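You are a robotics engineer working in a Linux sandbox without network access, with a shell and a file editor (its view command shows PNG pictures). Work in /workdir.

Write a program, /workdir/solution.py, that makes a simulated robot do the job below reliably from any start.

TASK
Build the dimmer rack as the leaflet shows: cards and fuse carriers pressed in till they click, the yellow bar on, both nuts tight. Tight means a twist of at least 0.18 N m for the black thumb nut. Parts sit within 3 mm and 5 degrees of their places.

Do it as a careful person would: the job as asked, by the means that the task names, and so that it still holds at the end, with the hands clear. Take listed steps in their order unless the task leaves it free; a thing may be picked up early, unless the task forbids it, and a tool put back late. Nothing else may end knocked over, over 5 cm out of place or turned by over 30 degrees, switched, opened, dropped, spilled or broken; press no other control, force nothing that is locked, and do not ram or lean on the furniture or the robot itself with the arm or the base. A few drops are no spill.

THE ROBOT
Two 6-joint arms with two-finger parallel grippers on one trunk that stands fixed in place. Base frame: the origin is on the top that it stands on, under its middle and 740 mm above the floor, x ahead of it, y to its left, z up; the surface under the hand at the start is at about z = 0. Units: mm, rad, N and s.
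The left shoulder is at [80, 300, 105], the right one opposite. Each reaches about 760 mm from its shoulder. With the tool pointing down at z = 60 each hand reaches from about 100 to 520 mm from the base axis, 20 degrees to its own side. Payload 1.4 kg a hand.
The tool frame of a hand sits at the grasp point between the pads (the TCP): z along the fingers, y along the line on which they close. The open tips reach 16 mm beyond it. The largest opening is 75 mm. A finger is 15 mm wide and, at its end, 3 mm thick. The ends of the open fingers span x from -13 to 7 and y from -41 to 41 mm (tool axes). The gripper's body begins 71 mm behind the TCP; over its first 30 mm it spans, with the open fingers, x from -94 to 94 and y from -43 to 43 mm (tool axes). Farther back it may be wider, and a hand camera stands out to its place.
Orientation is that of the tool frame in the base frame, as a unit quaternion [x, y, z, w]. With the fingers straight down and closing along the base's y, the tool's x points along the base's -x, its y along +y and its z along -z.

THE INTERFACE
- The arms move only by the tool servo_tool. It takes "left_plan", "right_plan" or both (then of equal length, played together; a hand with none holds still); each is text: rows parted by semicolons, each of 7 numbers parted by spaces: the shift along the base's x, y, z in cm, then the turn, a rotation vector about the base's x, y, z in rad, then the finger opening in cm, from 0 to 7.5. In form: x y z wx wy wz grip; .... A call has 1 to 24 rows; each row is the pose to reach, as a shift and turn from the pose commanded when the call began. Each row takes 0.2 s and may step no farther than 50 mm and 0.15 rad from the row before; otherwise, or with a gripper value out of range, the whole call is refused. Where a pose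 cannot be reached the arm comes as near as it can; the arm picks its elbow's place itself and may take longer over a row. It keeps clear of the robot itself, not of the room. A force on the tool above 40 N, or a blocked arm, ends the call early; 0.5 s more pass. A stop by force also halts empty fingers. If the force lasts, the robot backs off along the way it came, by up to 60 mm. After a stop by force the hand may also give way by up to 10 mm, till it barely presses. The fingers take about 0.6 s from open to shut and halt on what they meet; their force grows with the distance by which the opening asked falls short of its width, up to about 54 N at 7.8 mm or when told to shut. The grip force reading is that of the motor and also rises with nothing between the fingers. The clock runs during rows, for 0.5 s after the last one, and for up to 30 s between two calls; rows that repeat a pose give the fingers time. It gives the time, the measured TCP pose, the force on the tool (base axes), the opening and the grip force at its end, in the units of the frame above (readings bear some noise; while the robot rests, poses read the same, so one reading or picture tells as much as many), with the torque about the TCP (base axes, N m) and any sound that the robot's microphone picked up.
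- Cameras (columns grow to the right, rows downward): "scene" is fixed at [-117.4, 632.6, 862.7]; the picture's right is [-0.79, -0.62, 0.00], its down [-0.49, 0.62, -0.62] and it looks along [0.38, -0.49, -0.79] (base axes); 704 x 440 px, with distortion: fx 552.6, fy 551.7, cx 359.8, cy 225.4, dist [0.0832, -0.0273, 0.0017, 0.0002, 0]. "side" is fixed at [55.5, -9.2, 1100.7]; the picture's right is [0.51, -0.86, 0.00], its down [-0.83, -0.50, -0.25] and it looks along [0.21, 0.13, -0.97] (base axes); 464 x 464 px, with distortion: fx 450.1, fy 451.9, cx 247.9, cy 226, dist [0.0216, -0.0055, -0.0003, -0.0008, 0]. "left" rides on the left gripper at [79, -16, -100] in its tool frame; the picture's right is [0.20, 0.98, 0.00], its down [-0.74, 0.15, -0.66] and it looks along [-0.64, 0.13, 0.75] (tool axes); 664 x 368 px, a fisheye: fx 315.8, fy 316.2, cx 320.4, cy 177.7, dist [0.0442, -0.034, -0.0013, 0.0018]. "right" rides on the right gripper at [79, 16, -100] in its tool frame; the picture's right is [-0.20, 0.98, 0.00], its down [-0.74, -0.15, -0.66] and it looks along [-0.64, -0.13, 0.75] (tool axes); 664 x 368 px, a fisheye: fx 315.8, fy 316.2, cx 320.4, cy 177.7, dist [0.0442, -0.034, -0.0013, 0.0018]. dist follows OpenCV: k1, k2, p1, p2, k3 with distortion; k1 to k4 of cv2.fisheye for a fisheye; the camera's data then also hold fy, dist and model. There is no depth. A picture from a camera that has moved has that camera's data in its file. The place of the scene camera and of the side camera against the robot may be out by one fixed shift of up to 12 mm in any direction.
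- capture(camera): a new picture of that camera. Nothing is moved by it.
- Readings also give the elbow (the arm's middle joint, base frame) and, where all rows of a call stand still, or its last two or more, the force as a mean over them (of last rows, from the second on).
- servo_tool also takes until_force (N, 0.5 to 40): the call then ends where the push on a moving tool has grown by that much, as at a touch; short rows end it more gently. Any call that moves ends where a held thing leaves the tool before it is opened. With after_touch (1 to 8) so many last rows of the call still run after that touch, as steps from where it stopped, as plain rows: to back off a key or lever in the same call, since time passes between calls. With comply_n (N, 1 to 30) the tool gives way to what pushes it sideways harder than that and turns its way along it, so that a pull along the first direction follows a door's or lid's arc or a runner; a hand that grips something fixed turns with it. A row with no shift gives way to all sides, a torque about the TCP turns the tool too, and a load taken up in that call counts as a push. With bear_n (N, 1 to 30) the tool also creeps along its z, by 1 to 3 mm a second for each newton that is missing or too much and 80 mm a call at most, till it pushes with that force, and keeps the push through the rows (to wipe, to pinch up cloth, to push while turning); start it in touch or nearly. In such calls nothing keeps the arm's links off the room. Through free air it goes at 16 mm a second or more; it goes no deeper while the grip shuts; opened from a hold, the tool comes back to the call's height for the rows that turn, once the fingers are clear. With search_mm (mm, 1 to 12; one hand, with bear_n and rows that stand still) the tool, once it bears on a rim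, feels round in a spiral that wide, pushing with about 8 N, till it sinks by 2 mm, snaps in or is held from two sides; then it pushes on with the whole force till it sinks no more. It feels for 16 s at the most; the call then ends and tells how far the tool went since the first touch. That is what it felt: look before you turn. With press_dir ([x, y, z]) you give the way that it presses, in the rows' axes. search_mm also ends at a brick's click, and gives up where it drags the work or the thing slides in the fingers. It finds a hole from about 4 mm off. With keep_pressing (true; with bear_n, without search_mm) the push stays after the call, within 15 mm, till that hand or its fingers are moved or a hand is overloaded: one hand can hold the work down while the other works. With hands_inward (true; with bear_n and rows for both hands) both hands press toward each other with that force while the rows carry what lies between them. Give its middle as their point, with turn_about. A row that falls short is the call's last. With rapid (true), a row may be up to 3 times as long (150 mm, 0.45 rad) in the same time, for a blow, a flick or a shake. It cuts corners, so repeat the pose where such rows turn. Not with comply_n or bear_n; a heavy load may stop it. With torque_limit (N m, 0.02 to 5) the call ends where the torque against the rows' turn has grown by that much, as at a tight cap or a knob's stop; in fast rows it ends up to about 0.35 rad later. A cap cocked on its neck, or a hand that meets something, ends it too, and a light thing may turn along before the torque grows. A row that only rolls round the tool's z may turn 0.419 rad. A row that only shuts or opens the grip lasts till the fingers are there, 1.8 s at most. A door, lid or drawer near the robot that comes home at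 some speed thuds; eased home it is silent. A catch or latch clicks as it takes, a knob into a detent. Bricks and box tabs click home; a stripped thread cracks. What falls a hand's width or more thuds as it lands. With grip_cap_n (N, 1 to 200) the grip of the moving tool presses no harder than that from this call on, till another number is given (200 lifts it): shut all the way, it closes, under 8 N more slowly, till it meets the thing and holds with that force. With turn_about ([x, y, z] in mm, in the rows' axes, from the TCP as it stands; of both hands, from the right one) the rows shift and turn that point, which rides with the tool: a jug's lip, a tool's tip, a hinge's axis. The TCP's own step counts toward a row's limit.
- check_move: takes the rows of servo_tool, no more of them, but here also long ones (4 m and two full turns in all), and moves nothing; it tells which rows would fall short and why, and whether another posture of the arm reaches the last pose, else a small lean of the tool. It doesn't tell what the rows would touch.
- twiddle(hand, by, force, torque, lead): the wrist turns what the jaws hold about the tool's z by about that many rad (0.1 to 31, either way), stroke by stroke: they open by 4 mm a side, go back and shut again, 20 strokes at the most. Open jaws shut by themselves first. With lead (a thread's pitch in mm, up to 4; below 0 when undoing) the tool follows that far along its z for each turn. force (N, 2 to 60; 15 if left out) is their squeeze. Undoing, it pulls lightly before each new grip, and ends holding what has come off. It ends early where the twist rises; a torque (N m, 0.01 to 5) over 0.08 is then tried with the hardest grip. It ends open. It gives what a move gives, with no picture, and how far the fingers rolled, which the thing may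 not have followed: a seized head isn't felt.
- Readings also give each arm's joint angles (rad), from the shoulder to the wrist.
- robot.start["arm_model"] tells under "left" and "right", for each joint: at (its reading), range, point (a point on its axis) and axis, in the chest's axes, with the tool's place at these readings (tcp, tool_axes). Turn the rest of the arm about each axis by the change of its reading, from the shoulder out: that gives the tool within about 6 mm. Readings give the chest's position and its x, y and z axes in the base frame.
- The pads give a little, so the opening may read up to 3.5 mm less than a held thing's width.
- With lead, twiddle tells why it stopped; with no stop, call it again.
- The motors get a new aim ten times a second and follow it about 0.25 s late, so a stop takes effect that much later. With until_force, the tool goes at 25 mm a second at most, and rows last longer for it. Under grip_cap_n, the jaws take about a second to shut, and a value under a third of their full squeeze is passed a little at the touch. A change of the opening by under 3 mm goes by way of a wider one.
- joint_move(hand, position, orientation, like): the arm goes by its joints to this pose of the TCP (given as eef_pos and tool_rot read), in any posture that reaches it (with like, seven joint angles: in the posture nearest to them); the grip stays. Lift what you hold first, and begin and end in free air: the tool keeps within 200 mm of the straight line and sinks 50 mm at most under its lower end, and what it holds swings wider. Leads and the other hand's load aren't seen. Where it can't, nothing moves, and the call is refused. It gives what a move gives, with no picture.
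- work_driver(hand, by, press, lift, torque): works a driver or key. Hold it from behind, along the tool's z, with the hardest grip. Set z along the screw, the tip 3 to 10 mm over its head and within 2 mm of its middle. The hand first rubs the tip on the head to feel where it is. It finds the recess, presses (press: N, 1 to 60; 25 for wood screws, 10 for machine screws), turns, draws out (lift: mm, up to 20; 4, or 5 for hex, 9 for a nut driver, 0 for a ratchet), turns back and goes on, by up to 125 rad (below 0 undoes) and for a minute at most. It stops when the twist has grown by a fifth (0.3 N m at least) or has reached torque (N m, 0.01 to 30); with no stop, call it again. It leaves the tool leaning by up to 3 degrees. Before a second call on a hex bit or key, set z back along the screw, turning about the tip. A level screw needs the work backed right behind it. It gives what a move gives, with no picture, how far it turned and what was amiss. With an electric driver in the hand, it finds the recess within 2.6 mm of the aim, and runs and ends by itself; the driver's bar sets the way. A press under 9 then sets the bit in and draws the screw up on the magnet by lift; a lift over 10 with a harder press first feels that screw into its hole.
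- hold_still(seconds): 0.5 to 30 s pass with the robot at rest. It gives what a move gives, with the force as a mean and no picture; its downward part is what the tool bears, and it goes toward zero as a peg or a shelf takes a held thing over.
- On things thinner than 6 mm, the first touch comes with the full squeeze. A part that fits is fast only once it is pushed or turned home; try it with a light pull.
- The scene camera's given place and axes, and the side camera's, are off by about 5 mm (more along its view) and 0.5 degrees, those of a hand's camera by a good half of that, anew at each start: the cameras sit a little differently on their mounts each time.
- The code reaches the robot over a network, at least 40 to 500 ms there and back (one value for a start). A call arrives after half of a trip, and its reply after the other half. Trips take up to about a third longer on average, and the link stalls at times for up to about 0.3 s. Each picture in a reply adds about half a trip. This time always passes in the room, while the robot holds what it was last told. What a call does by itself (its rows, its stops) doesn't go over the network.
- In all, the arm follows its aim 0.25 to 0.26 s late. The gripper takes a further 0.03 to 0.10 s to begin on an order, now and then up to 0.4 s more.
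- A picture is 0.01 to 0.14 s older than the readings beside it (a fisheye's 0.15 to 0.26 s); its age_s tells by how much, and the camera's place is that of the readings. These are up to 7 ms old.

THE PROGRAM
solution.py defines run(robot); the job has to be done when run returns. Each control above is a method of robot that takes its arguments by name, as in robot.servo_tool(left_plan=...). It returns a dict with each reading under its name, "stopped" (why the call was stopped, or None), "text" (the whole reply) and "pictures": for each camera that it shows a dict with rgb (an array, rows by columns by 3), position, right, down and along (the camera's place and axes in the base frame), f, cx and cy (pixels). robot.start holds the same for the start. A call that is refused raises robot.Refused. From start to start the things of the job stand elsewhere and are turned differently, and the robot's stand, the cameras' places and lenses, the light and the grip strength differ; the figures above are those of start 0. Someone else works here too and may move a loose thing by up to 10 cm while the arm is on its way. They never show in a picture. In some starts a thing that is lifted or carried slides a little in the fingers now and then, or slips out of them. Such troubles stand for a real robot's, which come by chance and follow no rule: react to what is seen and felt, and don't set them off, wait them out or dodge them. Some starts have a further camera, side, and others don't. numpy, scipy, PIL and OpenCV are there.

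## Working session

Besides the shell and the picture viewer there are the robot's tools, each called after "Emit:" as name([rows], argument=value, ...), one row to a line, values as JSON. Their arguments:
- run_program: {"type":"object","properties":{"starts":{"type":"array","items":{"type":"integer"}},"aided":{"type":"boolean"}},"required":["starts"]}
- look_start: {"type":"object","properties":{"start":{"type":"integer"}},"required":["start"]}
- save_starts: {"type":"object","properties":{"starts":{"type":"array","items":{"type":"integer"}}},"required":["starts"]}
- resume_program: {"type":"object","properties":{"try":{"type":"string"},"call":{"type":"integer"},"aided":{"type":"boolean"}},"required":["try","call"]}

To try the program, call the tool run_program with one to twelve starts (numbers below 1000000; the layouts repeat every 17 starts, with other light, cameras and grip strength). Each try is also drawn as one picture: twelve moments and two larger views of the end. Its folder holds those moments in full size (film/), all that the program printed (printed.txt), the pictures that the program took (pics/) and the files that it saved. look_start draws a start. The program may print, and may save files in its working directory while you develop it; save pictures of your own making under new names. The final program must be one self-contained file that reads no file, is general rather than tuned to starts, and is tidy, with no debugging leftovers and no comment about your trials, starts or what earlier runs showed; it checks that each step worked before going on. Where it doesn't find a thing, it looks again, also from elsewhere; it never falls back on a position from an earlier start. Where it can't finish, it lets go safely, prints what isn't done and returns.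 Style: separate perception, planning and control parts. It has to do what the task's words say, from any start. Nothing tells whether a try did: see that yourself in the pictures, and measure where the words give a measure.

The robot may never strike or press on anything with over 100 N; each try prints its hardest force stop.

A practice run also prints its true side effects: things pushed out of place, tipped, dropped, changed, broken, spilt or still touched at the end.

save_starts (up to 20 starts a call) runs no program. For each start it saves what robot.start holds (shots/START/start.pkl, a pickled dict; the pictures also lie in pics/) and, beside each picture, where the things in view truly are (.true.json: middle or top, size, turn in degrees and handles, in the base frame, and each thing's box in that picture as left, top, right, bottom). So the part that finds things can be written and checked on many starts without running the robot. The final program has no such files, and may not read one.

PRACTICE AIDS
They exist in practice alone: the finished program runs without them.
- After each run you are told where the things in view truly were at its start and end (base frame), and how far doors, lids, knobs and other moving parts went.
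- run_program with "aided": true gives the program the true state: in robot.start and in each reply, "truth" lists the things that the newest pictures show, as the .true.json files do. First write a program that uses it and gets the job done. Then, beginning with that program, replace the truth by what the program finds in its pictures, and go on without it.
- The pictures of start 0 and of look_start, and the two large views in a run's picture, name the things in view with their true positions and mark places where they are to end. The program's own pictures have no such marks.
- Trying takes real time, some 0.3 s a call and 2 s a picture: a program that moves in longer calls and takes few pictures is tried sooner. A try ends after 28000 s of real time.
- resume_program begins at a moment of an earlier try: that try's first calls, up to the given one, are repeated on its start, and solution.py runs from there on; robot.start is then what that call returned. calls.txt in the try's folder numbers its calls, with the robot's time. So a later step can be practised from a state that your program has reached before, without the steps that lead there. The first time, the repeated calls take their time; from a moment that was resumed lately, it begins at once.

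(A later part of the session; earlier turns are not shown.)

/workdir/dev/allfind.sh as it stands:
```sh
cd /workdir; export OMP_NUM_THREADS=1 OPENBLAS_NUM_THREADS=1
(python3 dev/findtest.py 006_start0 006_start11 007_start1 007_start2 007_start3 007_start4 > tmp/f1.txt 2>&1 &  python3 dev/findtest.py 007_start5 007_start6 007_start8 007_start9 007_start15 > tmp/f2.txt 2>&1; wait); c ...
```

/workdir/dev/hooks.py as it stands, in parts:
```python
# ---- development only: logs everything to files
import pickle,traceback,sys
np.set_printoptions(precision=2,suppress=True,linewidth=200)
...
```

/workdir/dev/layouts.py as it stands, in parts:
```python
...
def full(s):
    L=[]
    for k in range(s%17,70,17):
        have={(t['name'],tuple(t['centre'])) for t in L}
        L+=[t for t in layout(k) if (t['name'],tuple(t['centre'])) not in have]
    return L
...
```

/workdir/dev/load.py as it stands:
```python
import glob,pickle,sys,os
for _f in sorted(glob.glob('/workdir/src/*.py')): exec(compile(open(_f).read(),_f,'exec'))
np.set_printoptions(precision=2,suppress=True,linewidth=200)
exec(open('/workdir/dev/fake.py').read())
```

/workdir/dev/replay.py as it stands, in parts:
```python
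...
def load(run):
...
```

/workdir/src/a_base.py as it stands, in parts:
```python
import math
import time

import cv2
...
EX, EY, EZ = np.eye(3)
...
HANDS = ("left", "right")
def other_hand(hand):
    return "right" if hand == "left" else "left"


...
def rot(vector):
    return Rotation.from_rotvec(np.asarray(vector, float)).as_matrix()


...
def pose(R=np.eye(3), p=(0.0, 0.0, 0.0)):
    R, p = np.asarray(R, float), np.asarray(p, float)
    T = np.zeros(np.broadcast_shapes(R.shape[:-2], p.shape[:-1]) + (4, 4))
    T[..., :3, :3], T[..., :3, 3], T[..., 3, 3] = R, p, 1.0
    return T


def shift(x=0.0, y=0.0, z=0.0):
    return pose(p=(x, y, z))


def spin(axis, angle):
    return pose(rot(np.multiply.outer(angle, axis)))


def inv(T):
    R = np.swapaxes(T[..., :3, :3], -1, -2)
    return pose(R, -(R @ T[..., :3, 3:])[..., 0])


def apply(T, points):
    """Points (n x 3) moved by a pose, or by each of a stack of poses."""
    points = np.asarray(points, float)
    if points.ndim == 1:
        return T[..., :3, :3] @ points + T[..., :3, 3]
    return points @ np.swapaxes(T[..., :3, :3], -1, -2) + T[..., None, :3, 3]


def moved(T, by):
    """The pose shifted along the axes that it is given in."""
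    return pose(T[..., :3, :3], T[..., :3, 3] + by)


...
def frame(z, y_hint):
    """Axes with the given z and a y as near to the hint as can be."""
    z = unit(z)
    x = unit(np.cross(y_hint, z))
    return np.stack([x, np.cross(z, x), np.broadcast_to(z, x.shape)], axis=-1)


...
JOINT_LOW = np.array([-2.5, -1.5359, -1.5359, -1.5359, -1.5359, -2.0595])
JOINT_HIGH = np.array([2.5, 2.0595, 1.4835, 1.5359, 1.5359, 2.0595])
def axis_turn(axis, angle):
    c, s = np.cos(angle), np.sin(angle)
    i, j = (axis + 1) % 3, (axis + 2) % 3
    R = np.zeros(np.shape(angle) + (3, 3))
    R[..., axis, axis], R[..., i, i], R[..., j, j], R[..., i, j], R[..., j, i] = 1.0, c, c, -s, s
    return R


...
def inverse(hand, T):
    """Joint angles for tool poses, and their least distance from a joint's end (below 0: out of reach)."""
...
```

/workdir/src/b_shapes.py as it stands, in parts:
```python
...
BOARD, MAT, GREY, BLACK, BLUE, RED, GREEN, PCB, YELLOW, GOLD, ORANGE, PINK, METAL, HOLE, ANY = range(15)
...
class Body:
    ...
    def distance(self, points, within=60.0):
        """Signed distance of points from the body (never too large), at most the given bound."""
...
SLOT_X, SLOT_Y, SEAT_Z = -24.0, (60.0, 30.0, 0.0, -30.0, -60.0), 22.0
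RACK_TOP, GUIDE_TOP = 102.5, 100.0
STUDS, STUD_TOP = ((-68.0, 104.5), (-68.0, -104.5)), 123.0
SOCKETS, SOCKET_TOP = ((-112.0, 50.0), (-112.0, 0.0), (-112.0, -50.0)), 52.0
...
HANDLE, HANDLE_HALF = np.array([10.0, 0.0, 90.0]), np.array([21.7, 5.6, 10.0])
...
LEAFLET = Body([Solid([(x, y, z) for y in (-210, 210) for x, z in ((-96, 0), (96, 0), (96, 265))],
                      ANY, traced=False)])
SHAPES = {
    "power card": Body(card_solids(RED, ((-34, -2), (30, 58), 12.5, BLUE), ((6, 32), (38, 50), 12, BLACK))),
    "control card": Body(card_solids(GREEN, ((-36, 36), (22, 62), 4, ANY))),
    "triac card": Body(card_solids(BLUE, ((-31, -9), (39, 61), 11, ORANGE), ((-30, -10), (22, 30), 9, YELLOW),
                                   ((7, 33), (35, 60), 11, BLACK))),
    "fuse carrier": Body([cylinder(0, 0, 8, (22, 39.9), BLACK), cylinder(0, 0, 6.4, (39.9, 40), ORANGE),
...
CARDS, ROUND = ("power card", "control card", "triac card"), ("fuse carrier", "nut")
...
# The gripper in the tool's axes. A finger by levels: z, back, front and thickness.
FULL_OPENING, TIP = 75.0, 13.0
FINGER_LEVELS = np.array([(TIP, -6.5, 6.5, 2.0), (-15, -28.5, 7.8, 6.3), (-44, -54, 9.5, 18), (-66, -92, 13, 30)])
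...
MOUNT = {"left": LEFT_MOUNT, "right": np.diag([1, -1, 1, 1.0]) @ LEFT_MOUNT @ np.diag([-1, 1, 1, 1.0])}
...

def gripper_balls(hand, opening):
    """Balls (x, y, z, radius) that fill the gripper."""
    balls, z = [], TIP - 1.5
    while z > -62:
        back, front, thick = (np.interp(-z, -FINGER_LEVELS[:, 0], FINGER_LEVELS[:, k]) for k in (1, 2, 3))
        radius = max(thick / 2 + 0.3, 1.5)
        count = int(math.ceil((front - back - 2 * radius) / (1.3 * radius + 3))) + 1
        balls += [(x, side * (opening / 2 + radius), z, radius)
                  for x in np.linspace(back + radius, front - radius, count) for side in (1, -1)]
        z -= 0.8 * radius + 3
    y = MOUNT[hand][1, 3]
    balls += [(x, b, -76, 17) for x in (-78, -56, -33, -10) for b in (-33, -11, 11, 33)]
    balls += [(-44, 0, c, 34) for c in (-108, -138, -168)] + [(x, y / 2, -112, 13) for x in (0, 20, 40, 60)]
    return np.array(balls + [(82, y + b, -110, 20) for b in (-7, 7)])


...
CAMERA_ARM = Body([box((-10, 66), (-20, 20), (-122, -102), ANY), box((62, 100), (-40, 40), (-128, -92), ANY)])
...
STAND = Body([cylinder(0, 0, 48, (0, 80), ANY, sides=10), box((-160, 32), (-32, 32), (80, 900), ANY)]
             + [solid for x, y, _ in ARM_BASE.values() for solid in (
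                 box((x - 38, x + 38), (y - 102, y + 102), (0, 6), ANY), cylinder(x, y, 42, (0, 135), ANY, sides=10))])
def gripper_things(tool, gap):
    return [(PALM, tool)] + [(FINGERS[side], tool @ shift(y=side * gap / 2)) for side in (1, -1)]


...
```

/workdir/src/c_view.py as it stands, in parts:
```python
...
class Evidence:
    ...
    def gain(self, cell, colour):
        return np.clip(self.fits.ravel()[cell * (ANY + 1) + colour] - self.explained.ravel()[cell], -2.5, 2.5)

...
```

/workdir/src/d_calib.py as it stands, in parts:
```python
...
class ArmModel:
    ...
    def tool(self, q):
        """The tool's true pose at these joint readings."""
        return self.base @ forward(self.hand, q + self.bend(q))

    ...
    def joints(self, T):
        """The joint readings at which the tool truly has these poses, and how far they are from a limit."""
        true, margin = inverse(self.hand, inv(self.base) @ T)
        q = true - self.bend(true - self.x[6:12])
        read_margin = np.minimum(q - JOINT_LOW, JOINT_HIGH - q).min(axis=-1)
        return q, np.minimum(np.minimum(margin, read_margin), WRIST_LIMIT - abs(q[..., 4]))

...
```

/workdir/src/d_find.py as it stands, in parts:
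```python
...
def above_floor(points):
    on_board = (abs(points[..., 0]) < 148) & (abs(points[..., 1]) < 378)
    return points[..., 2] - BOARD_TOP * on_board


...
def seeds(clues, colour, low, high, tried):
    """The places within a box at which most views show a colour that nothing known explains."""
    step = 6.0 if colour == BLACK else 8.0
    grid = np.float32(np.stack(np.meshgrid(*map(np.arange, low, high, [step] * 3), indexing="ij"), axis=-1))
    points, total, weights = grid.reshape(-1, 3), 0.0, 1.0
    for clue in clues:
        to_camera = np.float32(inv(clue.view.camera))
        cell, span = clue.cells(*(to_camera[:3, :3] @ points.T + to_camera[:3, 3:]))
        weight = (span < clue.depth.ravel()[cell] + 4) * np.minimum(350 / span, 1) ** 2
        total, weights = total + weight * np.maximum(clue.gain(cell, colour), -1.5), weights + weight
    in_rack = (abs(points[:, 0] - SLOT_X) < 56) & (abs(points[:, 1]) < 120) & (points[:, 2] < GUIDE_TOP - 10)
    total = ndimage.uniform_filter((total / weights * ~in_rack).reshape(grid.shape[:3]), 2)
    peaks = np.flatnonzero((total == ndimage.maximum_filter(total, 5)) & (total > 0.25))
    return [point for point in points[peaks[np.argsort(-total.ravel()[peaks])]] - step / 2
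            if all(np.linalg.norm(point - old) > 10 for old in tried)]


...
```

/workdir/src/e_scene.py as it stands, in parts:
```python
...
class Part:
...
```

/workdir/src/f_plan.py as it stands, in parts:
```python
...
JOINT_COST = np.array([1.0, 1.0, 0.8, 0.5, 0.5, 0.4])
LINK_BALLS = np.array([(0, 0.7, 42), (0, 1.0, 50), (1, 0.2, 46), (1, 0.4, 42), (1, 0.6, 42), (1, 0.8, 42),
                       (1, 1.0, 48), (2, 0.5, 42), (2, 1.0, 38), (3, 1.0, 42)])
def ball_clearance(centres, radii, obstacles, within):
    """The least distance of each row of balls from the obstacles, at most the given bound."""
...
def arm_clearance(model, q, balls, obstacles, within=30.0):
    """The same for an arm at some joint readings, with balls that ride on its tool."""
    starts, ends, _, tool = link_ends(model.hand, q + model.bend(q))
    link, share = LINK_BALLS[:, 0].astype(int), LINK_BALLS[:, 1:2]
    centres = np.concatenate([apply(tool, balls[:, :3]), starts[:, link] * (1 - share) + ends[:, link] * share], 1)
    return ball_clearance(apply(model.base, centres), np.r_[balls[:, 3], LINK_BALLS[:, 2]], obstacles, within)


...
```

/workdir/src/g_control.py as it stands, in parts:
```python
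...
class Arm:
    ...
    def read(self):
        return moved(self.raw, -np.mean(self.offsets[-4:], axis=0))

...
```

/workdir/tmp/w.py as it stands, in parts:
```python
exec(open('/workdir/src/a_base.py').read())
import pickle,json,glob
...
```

View /workdir/tmp/a.png

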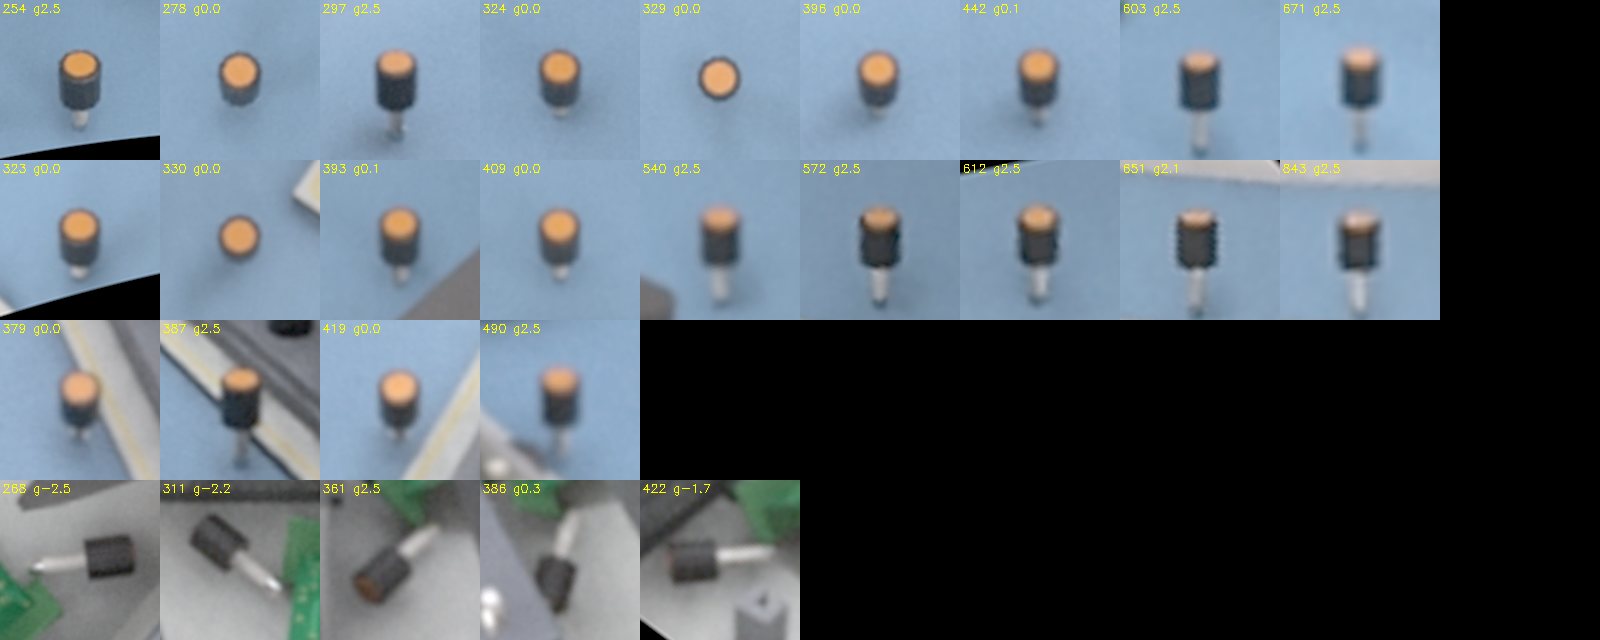

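```bash
cd /workdir; python3 - <<'E'
p='src/d_find.py';s=open(p).read()
s=s.replace('''        total, weights = total + weight * np.maximum(clue.gain(cell, colour), -1.5), weights + weight
''','''        gain = np.maximum(clue.gain(cell, colour), clue.gain(cell, ORANGE) if colour == BLACK else -1.5)
        total, weights = total + weight * np.maximum(gain, -1.5), weights + weight
''')
open(p,'w').write(s)
E
sh dev/allfind.sh;  grep -E "==|MISS|WRONG|Error|line" tmp/f.txt;  sed -n '/== 007_start5/,/== 007_start6/p' tmp/f.txt | grep -E "fuse carrier 90" | head
```

```text
== 006_start0 cpu 0.9 13.8
== 006_start11 cpu 1.2 12.8
== 007_start1 cpu 1.1 13.1
== 007_start2 cpu 1.2 12.9
== 007_start3 cpu 1.1 14.1
== 007_start4 cpu 1.2 13.9
== 007_start5 cpu 0.9 18.2
   MISS fuse carrier [ -23. -148.   16.] 90 [173.  89.]
== 007_start6 cpu 1.0 13.5
== 007_start8 cpu 1.1 13.6
== 007_start9 cpu 1.1 13.8
== 007_start15 cpu 1.1 13.5
     r 2 fuse carrier [ -23. -148.   15.] 86 1.91 0.49 517 4.5 near 1 fuse carrier 90
     r 2 nut [ -31. -136.   22.] 150 2.18 0.4 670 4.5 near 16 fuse carrier 90
     r 2 nut [ -29. -136.   15.] 5 2.16 0.38 628 4.2 near 13 fuse carrier 90
     r 2 nut [ -29. -135.   18.] 32 2.2 0.34 655 3.8 near 14 fuse carrier 90
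     r 2 nut [   9. -174.   14.] 173 1.89 0.44 301 3.4 near 41 fuse carrier 90
     r 2 nut [   5. -175.   13.] 3 1.42 0.51 338 3.1 near 39 fuse carrier 90
     r 2 fuse carrier [ -44. -137.   17.] 71 1.85 0.33 562 3.0 near 24 fuse carrier 90
     r 2 nut [   4. -175.   14.] 6 1.38 0.48 344 2.9 near 38 fuse carrier 90
     r 2 fuse carrier [  -7. -163.   14.] 85 1.29 0.39 353 2.2 near 22 fuse carrier 90
     r 2 fuse carrier [   3. -193.   14.] 88 0.98 0.39 322 1.6 near 52 fuse carrier 90
```

```bash
cd /workdir; cat > tmp/q1.py <<'E'
exec(open('/workdir/dev/replay.py').read())
D=pickle.load(open('runs/007_start3/dev.pkl','rb'))
print(D['calls'][4][2]['text']); print(D['calls'][4][2].keys())
# commanded vs measured joints at rest
for run in ('007_start3','007_start8'):
  D=pickle.load(open(f'runs/{run}/dev.pkl','rb'));st=pickle.load(open(f'shots/{run.split("start")[1]}/start.pkl','rb'))
  aim={h:pose(Rotation.from_quat(st[h+'_tool_rot']).as_matrix(),st[h+'_eef_pos']) for h in HANDS}
  for n,kw,rep in D['calls']:
    if n!='servo_tool': continue
    h='left' if 'left_plan' in kw else 'right';R=np.array([[float(x) for x in r.split()] for r in kw[h+'_plan'].split(';')]);P=pose(rot(R[:,3:6])@aim[h][:3,:3],aim[h][:3,3]+R[:,:3]*10);aim[h]=P[-1]
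    read=pose(Rotation.from_quat(rep[h+'_tool_rot']).as_matrix(),rep[h+'_eef_pos']);qs=inverse(h,P)[0]
    if h=='left' and len(P)>5: print(h,'err',np.degrees(inverse(h,read)[0]-qs[-1]),'dir',np.degrees(qs[-1]-qs[-5]).round(0),'mm',read[:3,3]-P[-1,:3,3])
E
python3 tmp/q1.py
```

```text
time: 13.3
left_eef_pos: [426.8, 166.1, 276.7]
left_tool_rot: [0.867, 0.344, 0.262, 0.249]
left_force: [-1.2, 0.2, -0.4]
left_mean force: [-0.69, -0.16, -0.5]
left_ft_torque: [0.03, -0.01, -0.03]
left_finger_gap: 75.0
left_finger_force: 0.0
left_joint angles: [0.485, -0.168, 0.0, 1.67, 0.902, 1.639, -1.929]
left_elbow: [39.1, 310.9, 365.1]
right_eef_pos: [234.4, -300.2, 421.0]
right_tool_rot: [0.0, 0.828, 0.0, 0.561]
right_force: [0.2, 0.4, -0.6]
right_mean force: [-0.13, -0.16, 0.15]
right_ft_torque: [-0.01, -0.01, -0.01]
right_finger_gap: 75.0
right_finger_force: 0.1
right_joint angles: [-0.005, -0.62, 0.0, 1.271, 1.3, 1.566, -0.002]
right_elbow: [-73.1, -299.1, 320.0]
left joints allow a turn about the tool's z of: [0.0, -4.189]
chest position: [-0.2, 0.0, 105.1]
chest axes: [[1.0, 0.0, 0.0], [0.0, 1.0, 0.0], [0.0, 0.0, 1.0]]
dict_keys(['stopped', 'text', 'time', 'left_eef_pos', 'left_tool_rot', 'left_force', 'left_mean force', 'left_ft_torque', 'left_finger_gap', 'left_finger_force', 'left_joint angles', 'left_elbow', 'right_eef_pos', 'right_tool_rot', 'right_force', 'right_mean force', 'right_ft_torque', 'right_finger_gap', 'right_finger_force', 'right_joint angles', 'right_elbow', "left joints allow a turn about the tool's z of", 'chest position', 'chest axes', 'truth'])
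left err [-0.28 -0.05  0.47 -0.02  0.2  -0.01] dir [  0. -15.  -1.  -1.   0.   0.] mm [ 0.57 -0.3  -2.34]
left err [ 0.07 -0.17  0.11 -0.34 -0.04 -0.04] dir [-3.  2.  2.  1.  4.  5.] mm [ 0.2   0.05 -0.  ]
left err [-0.25 -0.53  0.66  0.01  0.64 -0.13] dir [ 3.  1. -2. -6. -8.  9.] mm [-2.48  1.53 -1.02]
left err [ 0.42 -0.12  0.18  0.08 -0.07  0.48] dir [ -4.   2.  -2.   1.  -2. -32.] mm [ 1.7   2.31 -0.69]
left err [-0.15  0.06  0.15 -0.07  0.14 -0.05] dir [ 6. -4. -1.  2.  1. 10.] mm [ 0.77 -0.1  -0.74]
left err [ 0.09 -0.41 -0.01 -0.38 -0.34  0.08] dir [ 4.  2.  4.  1.  1. 11.] mm [1.23 0.15 1.46]
left err [ 0.18  0.02  0.21 -0.12 -0.05  0.26] dir [-9. -5. -1.  1. -4. -9.] mm [-0.1   0.53 -1.01]
left err [-0.17  0.07  0.21  0.13  0.31 -0.06] dir [-10.   0.  -0.  -0.  -2. -18.] mm [-0.36  0.82 -1.84]
left err [ 0.19 -0.25  0.32 -0.49 -0.3  -0.09] dir [-2.  5. -1.  1. 10. 23.] mm [ 0.19  0.82 -1.08]
left err [-0.02 -0.23  0.34 -0.2  -0.07 -0.16] dir [-1.  2. -1.  0.  4.  9.] mm [-0.51  0.82 -0.39]
left err [-0.07  0.53 -0.32  0.34 -0.01  0.09] dir [  6. -10.   5.  -0. -10. -21.] mm [-0.18 -0.01  0.4 ]
left err [-0.14 -0.12 -0.05  0.54  0.39  0.54] dir [ 2.  8. -5. -3. -7. -8.] mm [-1.59 -0.57 -0.49]
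left err [ 0.66 -0.08  0.06 -0.23 -0.65  0.09] dir [ 1. -5.  0.  2.  6.  9.] mm [0.17 0.2  0.76]
left err [-4.16  0.49 -0.64  0.61  3.75 -1.22] dir [  0. -15.  -1.  -1.   0.   0.] mm [ 0.17 -2.7   0.06]
left err [ 0.11  0.14 -0.21  0.19 -0.36 -0.29] dir [-3.  2.  2.  1.  4.  5.] mm [-0.2  -0.13 -0.54]
left err [-0.32  0.11  0.4  -0.11  0.31  0.01] dir [ -1.  -1.  -2.  -0.  -5. -10.] mm [-0.09 -0.57 -2.63]
left err [-0.98 -1.1   0.51 -0.17  0.8  -0.46] dir [ 8.  4.  1. -5. -7. -4.] mm [-5.89 -4.59  1.8 ]
left err [ 0.52 -0.07  0.17 -0.11 -0.6  -0.03] dir [ 0. -4. -2.  2.  6.  8.] mm [ 0.17 -0.2  -0.34]
left err [ 0.03 -0.24 -0.12  0.57  0.21  0.77] dir [  9.   6.   5.   1.  -8. -14.] mm [-1.47 -1.52  1.22]
left err [ 0.32  0.48 -0.04  0.38 -0.43  0.09] dir [ 0. -1. -3. -1.  9.  1.] mm [-0.79 -0.24 -2.11]
left err [ 0.33  0.05 -0.09  0.19 -0.35  0.32] dir [-8.  1. -1. -1.  1. -1.] mm [ 1.47  0.69 -0.27]
left err [-0.3   0.52 -0.16 -0.51  0.19 -0.62] dir [  9.  -5.   6.   3. -13.   9.] mm [ 1.04 -2.99 -1.32]
left err [-0.14  0.64 -0.3  -0.51 -0.16 -0.26] dir [10. -3.  1.  1.  5.  5.] mm [3.92 0.94 0.49]
left err [-0.44  0.24 -0.18  0.08  0.07 -0.59] dir [-1. -1.  1.  0.  2. 10.] mm [ 1.13 -0.59  0.23]
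left err [-1.08  0.35 -0.34  0.39  1.45 -0.26] dir [-2.  1. -4. -1. -3. -9.] mm [ 0.47  0.7  -0.54]
```

```bash
cd /workdir; cat > src/f_plan2.py <<'E'


# =====================================================================================
# Planning, part 2: grips, and ways to change the grip on the way to a part's place
# =====================================================================================

BACK_OFF, FINGER_PLAY, RELEASE_PLAY = 45.0, 16.0, 5.0


def fan(low, high, step=10):
    return np.radians(np.arange(low, high + 1, step))


def grip_sites(kind):
    """Where the fingers may close: middle, line of closing, width, way in, angles off that way,
    how far the tips pass the middle, cost, and whether the part can be fitted in this grip."""
    if kind == "fuse carrier":
        return [((0, 0, 31), EY, 16.0, -EZ, fan(0, 180, 7.5), (2, 4.5, 7), 0.0, True),
                ((0, 0, 12), EY, 7.0, -EZ, fan(60, 180, 15), (3, 5), 0.8, False)]
    if kind == "nut":
        return [((0, 0, 10), EY, 26.0, -EZ, fan(0, 0), (4, 6), 0.0, True),
                ((0, 0, 10), EY, 26.0, -EZ, fan(15, 180, 15), (3, 5.5), 0.2, False)]
    if kind == "bar":
        return ([((0, y, 5), EX, 14.0, -EZ, fan(-50, 50), (0, 2.5), abs(y) / 40, True) for y in (-30, -15, 0, 15, 30)]
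                + [((0, y, 5), EZ, 10.0, EX, fan(-180, 150, 30), (3,), 1.0, False) for y in (-30, 30)])
    sites = [(HANDLE + x * EX, EY, 2 * HANDLE_HALF[1], -EZ, fan(-90, 90), (3, 6, 9), abs(x) / 40, True)
             for x in (-8, 0, 8)]
    sites.append((HANDLE, EX, 2 * HANDLE_HALF[0], -EZ, fan(-90, 90), (4, 8), 0.6, True))
    for side in (1, -1):
        sites += [((x, 7 * side, 79), EZ, 2.0, -side * EY, fan(-45, 45, 15), (1, 3.5), 0.6, False)
                  for x in (-42, -26, 45)]
        sites += [((43 * side, 0, z), EY, 2.0, -side * EX, fan(-60, 60, 15), (4, 10), 0.7, False)
                  for z in (20, 40, 60)]
    return sites + [((x, 0, 15), EY, 2.0, EZ, fan(-45, 45, 15), (5,), 0.9, False) for x in (24, 40)]


class Grips:
    """All grips on a kind of part in which the gripper can come in without touching it."""

    def __init__(self, kind):
        rows = []
        for middle, line, width, way, angles, depths, cost, fits in grip_sites(kind):
            for angle in angles:
                z = rot(line * angle) @ way
                rows += [(pose(frame(z, side * line), middle + (depth - REACH) * z), width,
                          cost + 0.06 * (max(depths) - depth), fits and abs(angle) < 1.2)
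                         for depth in depths for side in (1, -1)]
        T, width, cost, fits = (np.array(column) for column in zip(*rows))
        free = np.ones(len(T), bool)
        for value in np.unique(width):
            for play, backs in ((2.5, (0,)), (FINGER_PLAY, (0, 8, 16, 30))):
                balls, tools = gripper_balls(None, value + play), T[width == value] @ backed(backs)[:, None]
                room = SHAPES[kind].distance(apply(tools, balls[:, :3])) - balls[:, 3]
                free[width == value] &= room.min(axis=(0, 2)) > 0.5
        self.T, self.width, self.cost, self.fits = T[free], width[free], cost[free], fits[free]
        turns = {"bar": 2, "fuse carrier": 24, "nut": 24}.get(kind, 1)
        self.symmetry = spin(EZ, np.arange(turns) * 2 * math.pi / turns)


def backed(distances):
    return pose(p=np.multiply.outer(distances, -EZ))


GRIPS = {kind: Grips(kind) for kind in SHAPES}
LOAD_BALLS = {kind: np.c_[np.r_[skins[0].points[::2], SHAPES[kind].edge[::3]], np.zeros(
    len(skins[0].points[::2]) + len(SHAPES[kind].edge[::3]))] for kind, skins in SKINS.items()}


def load_balls(kind, hold):
    return np.c_[apply(hold, LOAD_BALLS[kind][:, :3]), LOAD_BALLS[kind][:, 3]]


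def strain(margin):
    """The cost of working near a joint's end."""
    return np.where(margin > 0.03, 1.5 * np.exp(-np.maximum(margin, 0) / 0.12), np.inf)


def squeeze(room):
    """The cost of working near an obstacle."""
    return np.where(room > 0.8, 2.0 * np.exp(-np.maximum(room, 0) / 3.0), np.inf)


class Choices:
    """Grips of one arm on a part at some poses: number of the grip and of the pose, tool pose and cost."""

    def __init__(self, model, kind, poses, costs, obstacles, rise, play=FINGER_PLAY, keep=1500):
        grips = GRIPS[kind]
        self.model, usable = model, np.flatnonzero(np.isfinite(costs))
        tools = poses[:, None, None] @ grips.symmetry[:, None] @ grips.T[usable]
        place, _, grip = (index.ravel() for index in np.indices(tools.shape[:3]))
        tools, grip = tools.reshape(-1, 4, 4), usable[grip]
        balls = gripper_balls(None, 10.0)[::5]
        aloft = (tools[:, 2, :3] @ balls[:, :3].T + tools[:, 2, 3:] - balls[:, 3]).min(axis=1) > 0
        tools, grip, place = tools[aloft], grip[aloft], place[aloft]
        ways = np.concatenate([tools @ backed((0, 15, 30, BACK_OFF))[:, None],
                               [moved(tools, rise * share * EZ) for share in (0.5, 1)]])
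        cost = costs[grip] + strain(model.joints(ways[[0, 3, 5]])[1].min(axis=0))
        order = np.lexsort((cost, place))
        rank = np.arange(len(order)) - np.searchsorted(place[order], place[order])
        order = order[(rank < keep / len(poses)) & np.isfinite(cost[order])]
        for width in np.unique(grips.width[grip[order]]):
            some, balls = order[grips.width[grip[order]] == width], gripper_balls(model.hand, width + play)
            room = np.full(len(some), 15.0)
            for way, extra in zip(ways, (0, 0, 2, 4, 0, 2)):
                live = room > 0.8
                room[live] = np.minimum(room[live], arm_clearance(
                    model, model.joints(way[some[live]])[0], balls, obstacles, 15.0) - extra)
            cost[some] += squeeze(room)
        order = order[np.isfinite(cost[order])]
        order = order[np.argsort(cost[order])]
        self.grip, self.place, self.tool, self.cost = grip[order], place[order], tools[order], cost[order]
        self.by_grip, self.by_place = np.full(len(costs), np.inf), np.full(len(poses), np.inf)
        np.minimum.at(self.by_grip, self.grip, self.cost)
        np.minimum.at(self.by_place, self.place, self.cost)

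    def tool_for(self, grip):
        return self.tool[np.argmax(self.grip == grip)]


def cheapest(costs, count):
    """The same costs, with all but a spread of the lowest ruled out."""
    order = np.argsort(costs)[:min(np.isfinite(costs).sum(), 4 * count)]
    kept = np.full(len(costs), np.inf)
    order = order[np.unique((np.linspace(0, 1, count) ** 1.5 * (len(order) - 1)).astype(int))] if len(order) else order
    kept[order] = costs[order]
    return kept


def find_handover(models, giver, kind, give_costs, take_costs, obstacles, rng):
    """Where one hand passes a part to the other: cost, both grips and both tool poses. None if nowhere."""
    grips, taker = GRIPS[kind], other_hand(giver)
    symmetry = grips.symmetry[::3] if kind in ROUND else grips.symmetry
    pairs = []
    for give in np.flatnonzero(np.isfinite(cheapest(give_costs, 30))):
        takes = np.flatnonzero(np.isfinite(cheapest(take_costs, 16)))
        relative = (inv(grips.T[give]) @ symmetry[:, None] @ grips.T[takes]).reshape(-1, 4, 4)
        takes, room = np.tile(takes, len(symmetry)), np.full(len(relative), 20.0)
        for width in np.unique(grips.width[takes]):
            some, balls = grips.width[takes] == width, gripper_balls(taker, width + FINGER_PLAY)
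            for back, away in ((0, 0), (20, 0), (BACK_OFF, 0), (0, 20), (0, BACK_OFF)):
                things = gripper_things(backed(away), grips.width[give] + FINGER_PLAY) + [(CAMERA_ARM, backed(away))]
                room[some] = np.minimum(room[some], ball_clearance(
                    apply(relative[some] @ backed(back), balls[:, :3]), balls[:, 3], things, 20.0))
        pairs += [(cost, give, take, X) for cost, take, X in
                  zip(give_costs[give] + take_costs[takes] + squeeze(room / 2.5), takes, relative) if np.isfinite(cost)]
    q = rng.uniform(JOINT_LOW + 0.25, JOINT_HIGH - 0.25, (20000, 6)) * (0.7, 1, 1, 1, 0.85, 1)
    tools = models[giver].tool(q)
    middle = (models[giver].base[:3, 3] + models[taker].base[:3, 3]) / 2 + (290, 0, 255)
    tools = tools[(abs(tools[:, :3, 3] - middle) < (120, 190, 75)).all(axis=1)]
    own = strain(models[giver].joints(tools @ backed((0, BACK_OFF))[:, None])[1].min(axis=0))
    options = []
    for cost, give, take, X in sorted(pairs, key=lambda pair: pair[0])[:120]:
        total = cost + own + strain(models[taker].joints(tools @ X @ backed((0, BACK_OFF))[:, None])[1].min(axis=0))
        options += [(total[k], give, take, tools[k], tools[k] @ X) for k in np.argsort(total)[:4]
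                    if np.isfinite(total[k])]
    for option in sorted(options, key=lambda option: option[0])[:150]:
        _, give, take, give_tool, take_tool = option
        give_q, take_q = (models[hand].joints(T @ backed((0, BACK_OFF)))[0]
                          for hand, T in ((giver, give_tool), (taker, take_tool)))
        balls = np.r_[gripper_balls(giver, 20.0), load_balls(kind, inv(grips.T[give]))]
        links = models[giver].things(give_q[0], 0.0)[4:]
        if (arm_clearance(models[giver], give_q, balls, obstacles + models[taker].things(take_q[0], 0.0)[4:]).min() > 25
                and arm_clearance(models[taker], take_q, gripper_balls(taker, 40.0), obstacles + links).min() > 25):
            return option
    return None


RESTING_TURNS = {"power card": (89, -98.6), "control card": (81.4, -98.6), "triac card": (87, -98.6),
                 "fuse carrier": (90,), "nut": (0,), "bar": (0,)}


def resting_poses(kind, obstacles, count, rng):
    """Poses in which a part can be laid down, with room around it and wholly on the board or on the mat."""
    body = SHAPES[kind]
    turns = axis_turn(2, rng.uniform(0, 2 * math.pi, 3000)) @ axis_turn(
        0, np.radians(rng.choice(RESTING_TURNS[kind], 3000)))
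    poses = pose(turns, rng.uniform((-260, -480, 0), (130, 480, 0), (3000, 3))) @ shift(*-body.middle)
    points = apply(poses, LOAD_BALLS[kind][::3, :3])
    level = np.ptp(above_floor(points * (1.04, 1.02, 0)), axis=1) + np.ptp(above_floor(points * (0.96, 0.98, 0)), axis=1)
    poses = moved(poses, -above_floor(apply(poses, body.corners)).min(axis=1)[:, None] * EZ)[level == 0]
    points = apply(poses, LOAD_BALLS[kind][::3, :3])
    points[..., 2] = 22.0
    return poses[ball_clearance(points, np.zeros(points.shape[1]), obstacles, 14.0) > 12][:count]
E
python3 - <<'E'
p='/workdir/src/b_shapes.py';s=open(p).read()
s=s.replace("FULL_OPENING, TIP = 75.0, 13.0","FULL_OPENING, TIP, REACH = 75.0, 13.0, 14.0")
s=s.replace("balls, z = [], TIP - 1.5","balls, z = [], REACH - 1.5")
s=s.replace('''    y = MOUNT[hand][1, 3]
''','''    y = MOUNT[hand][1, 3] if hand else 0.0
''').replace('"""Balls (x, y, z, radius) that fill the gripper."""','"""Balls (x, y, z, radius) that fill the gripper of a hand, or of either one."""')
s=s.replace("def gripper_balls(","@functools.cache\ndef gripper_balls(")
open(p,'w').write(s)
p='/workdir/src/a_base.py';s=open(p).read()
s=s.replace("import math\nimport time\n","import functools\nimport math\n")
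open(p,'w').write(s)
p='/workdir/src/f_plan.py';s=open(p).read()
s=s.replace("LINK_BALLS = np.array([(0, 0.7, 42),","LINK_BALLS = np.array([(0, 0.25, 42), (0, 0.45, 42), (0, 0.7, 42),")
open(p,'w').write(s)
E
sed -i 's/^import pickle,traceback,sys/import pickle,traceback,sys,time/' dev/hooks.py; sed -i 's/^import glob,pickle,sys,os/import glob,pickle,sys,os,time/' dev/load.py
cat > tmp/p1.py <<'E'
t00=__import__('time').process_time()
exec(open('/workdir/dev/replay.py').read())
print('load',time.process_time()-t00,{k:(len(g.T),g.fits.sum(),len(LOAD_BALLS[k])) for k,g in GRIPS.items()},len(gripper_balls('left',20.)))
def desc(kind,g):
    G=GRIPS[kind];T=G.T[g];return 'w%.0f at%s z%s x%s'%(G.width[g],apply(T,(0,0,10)).round(),T[:3,2].round(1),T[:3,0].round(1))
for run in sys.argv[1:]:
    sc,V,D=load(run);sc.leaflet=[(LEAFLET,pickle.load(open(f'tmp/leaf_{run}.pkl','rb')))]
    sc.parts=[Part(k,T) for k,T in pickle.load(open(f'tmp/found_{run}.pkl','rb'))];print('==',run,sc.models['left'].base[:2,3].round())
    goals=[('control card',shift(SLOT_X,0,SEAT_Z),90),('power card',shift(SLOT_X,60,SEAT_Z),90)]+[('triac card',shift(SLOT_X,y,SEAT_Z),90) for y in(30,-30,-60)]+[('fuse carrier',shift(x,y,SOCKET_TOP-22),35) for x,y in SOCKETS]+[('bar',shift(-68,0,RACK_TOP),35)]+[('nut',shift(x,y,RACK_TOP+10),22) for x,y in STUDS]
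    for kind,goal,rise in goals:
        c=[p for p in sc.parts if p.kind==kind and not p.placed]
        if not c: continue
        part=c[0];t0=time.process_time();G=GRIPS[kind];obs=sc.things([part])+[(STAND,sc.models['left'].base)]
        pick={h:Choices(m,kind,part.T[None],G.cost,obs,40) for h,m in sc.models.items()}
        fit={h:Choices(m,kind,goal[None],np.where(G.fits,G.cost,np.inf),obs,rise,RELEASE_PLAY) for h,m in sc.models.items()}
        t1=time.process_time()
        print(kind,apply(part.T,part.body.middle).round(),'t%d'%np.degrees(np.arccos(part.T[2,2])),'pick',[(len(c.cost),c.by_place.round(1)[0]) for c in pick.values()],'fit',[(len(c.cost),c.by_place.round(1)[0]) for c in fit.values()],'direct',[(pick[h].by_grip+fit[h].by_grip).min().round(1) for h in HANDS],'cpu %.1f'%(t1-t0))
        if kind!='nut' and min((pick[h].by_grip+fit[h].by_grip).min() for h in HANDS)>2.5:
          for h in HANDS:
            o=find_handover(sc.models,h,kind,pick[h].by_grip,fit[other_hand(h)].by_grip,obs,sc.rng)
            if o: print('     over',h,'%.1f'%o[0],desc(kind,o[1]),'->',desc(kind,o[2]),'at',o[3][:3,3].round(),'cpu %.1f'%(time.process_time()-t1))
        part.T=goal;part.placed=True
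E
python3 tmp/p1.py 006_start0 006_start11 2>&1 | sed 's/np.float64//g'
```

```text
load 2.636902832 {'power card': (510, np.int64(187), 199), 'control card': (441, np.int64(187), 200), 'triac card': (518, np.int64(187), 202), 'fuse carrier': (177, np.int64(60), 146), 'nut': (52, np.int64(4), 120), 'bar': (212, np.int64(184), 140)} 139
== 006_start0 [-369. -116.]
control card [ -27. -184.   36.] t78 pick [(0, (inf)), (0, (inf))] fit [(0, (inf)), (0, (inf))] direct [(inf), (inf)] cpu 0.1
power card [ -5. 250.  60.] t1 pick [(0, (inf)), (0, (inf))] fit [(0, (inf)), (0, (inf))] direct [(inf), (inf)] cpu 0.1
triac card [-144. -346.   28.] t56 pick [(0, (inf)), (0, (inf))] fit [(0, (inf)), (0, (inf))] direct [(inf), (inf)] cpu 0.1
triac card [-10. 366.  20.] t87 pick [(0, (inf)), (0, (inf))] fit [(0, (inf)), (0, (inf))] direct [(inf), (inf)] cpu 0.0
triac card [ 39. 200.  43.] t127 pick [(0, (inf)), (0, (inf))] fit [(0, (inf)), (0, (inf))] direct [(inf), (inf)] cpu 0.1
fuse carrier [-143. -200.   15.] t91 pick [(0, (inf)), (0, (inf))] fit [(0, (inf)), (0, (inf))] direct [(inf), (inf)] cpu 0.5
fuse carrier [-218. -153.   19.] t2 pick [(0, (inf)), (0, (inf))] fit [(0, (inf)), (0, (inf))] direct [(inf), (inf)] cpu 0.6
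fuse carrier [-196.  -40.   20.] t1 pick [(0, (inf)), (0, (inf))] fit [(0, (inf)), (0, (inf))] direct [(inf), (inf)] cpu 0.7
bar [-120.  253.   23.] t1 pick [(0, (inf)), (0, (inf))] fit [(0, (inf)), (0, (inf))] direct [(inf), (inf)] cpu 0.1
nut [-124. -456.    8.] t1 pick [(0, (inf)), (0, (inf))] fit [(0, (inf)), (0, (inf))] direct [(inf), (inf)] cpu 0.0
nut [95. -6. 15.] t1 pick [(0, (inf)), (0, (inf))] fit [(0, (inf)), (0, (inf))] direct [(inf), (inf)] cpu 0.0
== 006_start11 [-371.  186.]
control card [-229.  -57.    9.] t80 pick [(0, (inf)), (0, (inf))] fit [(0, (inf)), (0, (inf))] direct [(inf), (inf)] cpu 0.0
power card [-235.  326.   13.] t88 pick [(0, (inf)), (0, (inf))] fit [(0, (inf)), (0, (inf))] direct [(inf), (inf)] cpu 0.0
triac card [-149.  157.   26.] t59 pick [(0, (inf)), (0, (inf))] fit [(0, (inf)), (0, (inf))] direct [(inf), (inf)] cpu 0.1
triac card [ 129. -176.   19.] t87 pick [(0, (inf)), (0, (inf))] fit [(0, (inf)), (0, (inf))] direct [(inf), (inf)] cpu 0.0
triac card [ -5. 189.  60.] t2 pick [(0, (inf)), (0, (inf))] fit [(0, (inf)), (0, (inf))] direct [(inf), (inf)] cpu 0.1
fuse carrier [-199. -174.   21.] t178 pick [(0, (inf)), (0, (inf))] fit [(0, (inf)), (0, (inf))] direct [(inf), (inf)] cpu 0.5
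fuse carrier [ -90. -155.   29.] t1 pick [(0, (inf)), (0, (inf))] fit [(0, (inf)), (0, (inf))] direct [(inf), (inf)] cpu 0.5
fuse carrier [-102. -437.   21.] t1 pick [(0, (inf)), (0, (inf))] fit [(0, (inf)), (0, (inf))] direct [(inf), (inf)] cpu 0.4
bar [-121.  251.   24.] t5 pick [(0, (inf)), (0, (inf))] fit [(0, (inf)), (0, (inf))] direct [(inf), (inf)] cpu 0.1
nut [ -25. -176.   15.] t1 pick [(0, (inf)), (0, (inf))] fit [(0, (inf)), (0, (inf))] direct [(inf), (inf)] cpu 0.0
nut [  93. -269.   15.] t1 pick [(0, (inf)), (0, (inf))] fit [(0, (inf)), (0, (inf))] direct [(inf), (inf)] cpu 0.0
```

```bash
cd /workdir; sed -i 's/(0, 0.25, 42), //' src/f_plan.py; python3 tmp/p1.py 006_start0 006_start11 007_start2 2>&1 | sed 's/np.float64//g'
```

```text
load 2.371124238 {'power card': (510, np.int64(187), 199), 'control card': (441, np.int64(187), 200), 'triac card': (518, np.int64(187), 202), 'fuse carrier': (177, np.int64(60), 146), 'nut': (52, np.int64(4), 120), 'bar': (212, np.int64(184), 140)} 139
== 006_start0 [-369. -116.]
control card [ -27. -184.   36.] t78 pick [(16, (0.7)), (19, (0.8))] fit [(39, (0.2)), (13, (0.3))] direct [(inf), (inf)] cpu 0.2
     over left 2.7 w11 at[17.  0. 88.] z[-0.5  0.  -0.9] x[-0.9  0.   0.5] -> w11 at[ 1.  0. 90.] z[ 0.9  0.  -0.5] x[-0.5  0.  -0.9] at [-16. -33. 298.] cpu 0.3
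     over right 1.6 w2 at[47.  9. 79.] z[-0.7 -0.7  0. ] x[ 0.7 -0.7  0. ] -> w11 at[12.  0. 89.] z[ 0.8  0.  -0.6] x[-0.6  0.  -0.8] at [-166. -178.  280.] cpu 0.6
power card [ -5. 250.  60.] t1 pick [(62, (0.2)), (0, (inf))] fit [(35, (0.3)), (1, (2.1))] direct [(0.5), (inf)] cpu 0.2
triac card [-144. -346.   28.] t56 pick [(13, (0.8)), (42, (0.7))] fit [(36, (0.4)), (8, (1.0))] direct [(inf), (inf)] cpu 0.2
     over left 2.0 w2 at[46. 10. 79.] z[-0.5 -0.9  0. ] x[ 0.9 -0.5  0. ] -> w11 at[12.  0. 89.] z[ 0.9  0.  -0.5] x[-0.5  0.  -0.9] at [  -9. -149.  243.] cpu 0.2
triac card [-10. 366.  20.] t87 pick [(28, (0.7)), (0, (inf))] fit [(37, (0.4)), (16, (0.4))] direct [(3.1), (inf)] cpu 0.1
     over left 1.5 w2 at[-42.   7.  79.] z[-0.3 -1.   0. ] x[ 1.  -0.3  0. ] -> w11 at[12.  0. 89.] z[ 0.8  0.  -0.6] x[-0.6  0.  -0.8] at [-158. -152.  192.] cpu 0.4
triac card [ 39. 200.  43.] t127 pick [(12, (0.7)), (0, (inf))] fit [(29, (0.4)), (22, (0.4))] direct [(inf), (inf)] cpu 0.1
fuse carrier [-143. -200.   15.] t91 pick [(34, (1.1)), (27, (1.0))] fit [(283, (0.6)), (76, (0.7))] direct [(inf), (inf)] cpu 1.1
     over left 2.7 w7 at[ 1.  0. 12.] z[-0.9  0.   0.5] x[-0.5  0.  -0.9] -> w16 at[ 1.  0. 33.] z[-0.4  0.  -0.9] x[ 0.9  0.  -0.4] at [ -83. -106.  292.] cpu 0.9
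     over right 2.6 w7 at[ 1.  0. 12.] z[-0.9  0.   0.5] x[-0.5  0.  -0.9] -> w16 at[ 1.  0. 33.] z[-0.3  0.  -1. ] x[ 1.   0.  -0.3] at [ 16. -38. 276.] cpu 1.6
fuse carrier [-218. -153.   19.] t2 pick [(353, (0.1)), (420, (0.1))] fit [(266, (0.6)), (121, (0.7))] direct [(1.0), (1.0)] cpu 1.3
fuse carrier [-196.  -40.   20.] t1 pick [(411, (0.1)), (327, (0.1))] fit [(263, (0.6)), (177, (0.7))] direct [(1.0), (1.0)] cpu 1.6
bar [-120.  253.   23.] t1 pick [(202, (0.1)), (0, (inf))] fit [(116, (1.0)), (32, (1.0))] direct [(1.4), (inf)] cpu 0.2
nut [-124. -456.    8.] t1 pick [(0, (inf)), (150, (0.4))] fit [(0, (inf)), (0, (inf))] direct [(inf), (inf)] cpu 0.1
nut [95. -6. 15.] t1 pick [(37, (1.0)), (1, (1.2))] fit [(0, (inf)), (0, (inf))] direct [(inf), (inf)] cpu 0.1
== 006_start11 [-371.  186.]
control card [-229.  -57.    9.] t80 pick [(3, (0.8)), (16, (0.9))] fit [(1, (2.0)), (31, (0.2))] direct [(inf), (inf)] cpu 0.1
     over left 1.2 w2 at[-44.  10.  79.] z[ 0.5 -0.9  0. ] x[-0.9 -0.5  0. ] -> w11 at[11.  0. 88.] z[ 0.6  0.  -0.8] x[-0.8  0.  -0.6] at [-83.  96. 244.] cpu 0.1
power card [-235.  326.   13.] t88 pick [(39, (0.7)), (7, (0.9))] fit [(11, (0.3)), (37, (0.3))] direct [(inf), (inf)] cpu 0.1
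     over left 1.2 w2 at[45.  8. 79.] z[ 0. -1.  0.] x[-1.  0.  0.] -> w11 at[12.  0. 89.] z[ 0.8  0.  -0.6] x[-0.6  0.  -0.8] at [ -5. 220. 237.] cpu 0.5
     over right 2.4 w2 at[-42.   7.  79.] z[-0.3 -1.   0. ] x[ 1.  -0.3  0. ] -> w11 at[20.  0. 89.] z[ 0.9  0.  -0.5] x[-0.5  0.  -0.9] at [-143.  264.  202.] cpu 0.7
triac card [-149.  157.   26.] t59 pick [(27, (0.7)), (28, (0.7))] fit [(2, (2.1)), (34, (0.4))] direct [(inf), (inf)] cpu 0.2
     over left 1.2 w2 at[-42.   7.  79.] z[-0.3 -1.   0. ] x[ 1.  -0.3  0. ] -> w11 at[11.  0. 88.] z[ 0.6  0.  -0.8] x[-0.8  0.  -0.6] at [-157.  152.  190.] cpu 0.4
     over right 3.1 w2 at[45.  8. 79.] z[ 0. -1.  0.] x[-1.  0.  0.] -> w11 at[ 1.  0. 91.] z[ 0.8  0.  -0.6] x[ 0.6 -0.   0.8] at [  9.  91. 208.] cpu 0.5
triac card [ 129. -176.   19.] t87 pick [(0, (inf)), (31, (0.9))] fit [(0, (inf)), (30, (0.4))] direct [(inf), (inf)] cpu 0.1
triac card [ -5. 189.  60.] t2 pick [(50, (0.2)), (42, (0.2))] fit [(0, (inf)), (30, (0.4))] direct [(inf), (0.6)] cpu 0.2
fuse carrier [-199. -174.   21.] t178 pick [(0, (inf)), (502, (0.5))] fit [(116, (0.7)), (270, (0.6))] direct [(inf), (inf)] cpu 1.2
     over right 1.9 w16 at[ 0.  0. 29.] z[-0.1  0.   1. ] x[ 1.  -0.   0.1] -> w16 at[ 1.  0. 33.] z[-0.4  0.  -0.9] x[ 0.9  0.  -0.4] at [-31. 132. 325.] cpu 0.8
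fuse carrier [ -90. -155.   29.] t1 pick [(2, (2.4)), (272, (0.1))] fit [(62, (0.7)), (278, (0.6))] direct [(3.5), (1.1)] cpu 1.1
fuse carrier [-102. -437.   21.] t1 pick [(0, (inf)), (501, (0.1))] fit [(40, (0.8)), (290, (0.7))] direct [(inf), (1.0)] cpu 0.9
bar [-121.  251.   24.] t5 pick [(140, (0.1)), (80, (0.1))] fit [(18, (1.2)), (154, (1.2))] direct [(1.4), (1.4)] cpu 0.3
nut [ -25. -176.   15.] t1 pick [(0, (inf)), (33, (0.5))] fit [(0, (inf)), (0, (inf))] direct [(inf), (inf)] cpu 0.1
nut [  93. -269.   15.] t1 pick [(0, (inf)), (117, (0.7))] fit [(0, (inf)), (0, (inf))] direct [(inf), (inf)] cpu 0.1
== 007_start2 [-370.  -10.]
control card [-168. -145.   18.] t73 pick [(9, (0.8)), (32, (0.7))] fit [(29, (0.2)), (23, (0.2))] direct [(inf), (inf)] cpu 0.1
     over left 1.3 w2 at[46. 10. 79.] z[-0.5 -0.9  0. ] x[ 0.9 -0.5  0. ] -> w11 at[12.  0. 89.] z[ 0.9  0.  -0.5] x[-0.5  0.  -0.9] at [-101.  -47.  215.] cpu 0.2
     over right 2.3 w2 at[44. 10. 79.] z[ 0.5 -0.9  0. ] x[-0.9 -0.5  0. ] -> w11 at[ 4.  0. 89.] z[ 0.9  0.  -0.5] x[-0.5  0.  -0.9] at [ 23. -26. 192.] cpu 0.8
power card [-159.   62.   31.] t52 pick [(31, (0.7)), (9, (0.8))] fit [(40, (0.3)), (16, (0.3))] direct [(inf), (inf)] cpu 0.2
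     over left 1.3 w2 at[-42.   7.  79.] z[-0.3 -1.   0. ] x[ 1.  -0.3  0. ] -> w11 at[12.  0. 89.] z[ 0.8  0.  -0.6] x[-0.6  0.  -0.8] at [-156.  -62.  252.] cpu 0.4
triac card [ 32. 331.  37.] t77 pick [(26, (0.8)), (3, (2.0))] fit [(28, (0.4)), (20, (0.4))] direct [(inf), (inf)] cpu 0.2
     over left 1.5 w2 at[45.  7. 79.] z[ 0.3 -1.   0. ] x[-1.  -0.3  0. ] -> w11 at[12.  0. 89.] z[ 0.9  0.  -0.5] x[-0.5  0.  -0.9] at [ 12. 154. 212.] cpu 0.4
     over right 3.4 w2 at[-43.   0.  20.] z[ 1.   0.  -0.3] x[-0.3  0.  -1. ] -> w43 at[10.  0. 90.] z[ 0.  -0.6 -0.8] x[ 0.   0.8 -0.6] at [ -23. -158.  272.] cpu 0.4
triac card [141. 216.  19.] t91 pick [(3, (1.6)), (0, (inf))] fit [(27, (0.4)), (29, (0.4))] direct [(inf), (inf)] cpu 0.1
     over left 3.2 w2 at[-40.   9.  79.] z[-0.7 -0.7  0. ] x[ 0.7 -0.7  0. ] -> w11 at[17.  0. 91.] z[ 0.8  0.  -0.6] x[-0.6  0.  -0.8] at [-142. -116.  265.] cpu 0.1
triac card [  98. -198.   19.] t88 pick [(0, (inf)), (12, (1.1))] fit [(20, (0.4)), (32, (0.4))] direct [(inf), (inf)] cpu 0.1
     over right 2.8 w2 at[45.  7. 79.] z[-0.3 -1.   0. ] x[ 1.  -0.3  0. ] -> w11 at[12.  0. 89.] z[ 0.8  0.  -0.6] x[-0.6  0.  -0.8] at [-166.   24.  321.] cpu 0.4
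fuse carrier [ -85. -441.   21.] t1 pick [(0, (inf)), (489, (0.1))] fit [(267, (0.6)), (174, (0.7))] direct [(inf), (1.0)] cpu 1.3
fuse carrier [ -34. -400.   21.] t0 pick [(0, (inf)), (507, (0.1))] fit [(257, (0.6)), (230, (0.7))] direct [(inf), (1.0)] cpu 1.4
fuse carrier [ -90. -392.   21.] t0 pick [(0, (inf)), (542, (0.1))] fit [(229, (0.6)), (251, (0.6))] direct [(inf), (1.0)] cpu 1.3
bar [-120.  252.   23.] t0 pick [(240, (0.1)), (10, (0.4))] fit [(62, (0.9)), (46, (1.0))] direct [(1.2), (1.6)] cpu 0.2
nut [ -88. -154.   15.] t0 pick [(6, (1.1)), (29, (0.9))] fit [(0, (inf)), (0, (inf))] direct [(inf), (inf)] cpu 0.1
nut [79. 90. 15.] t2 pick [(24, (0.9)), (0, (inf))] fit [(0, (inf)), (0, (inf))] direct [(inf), (inf)] cpu 0.1
```

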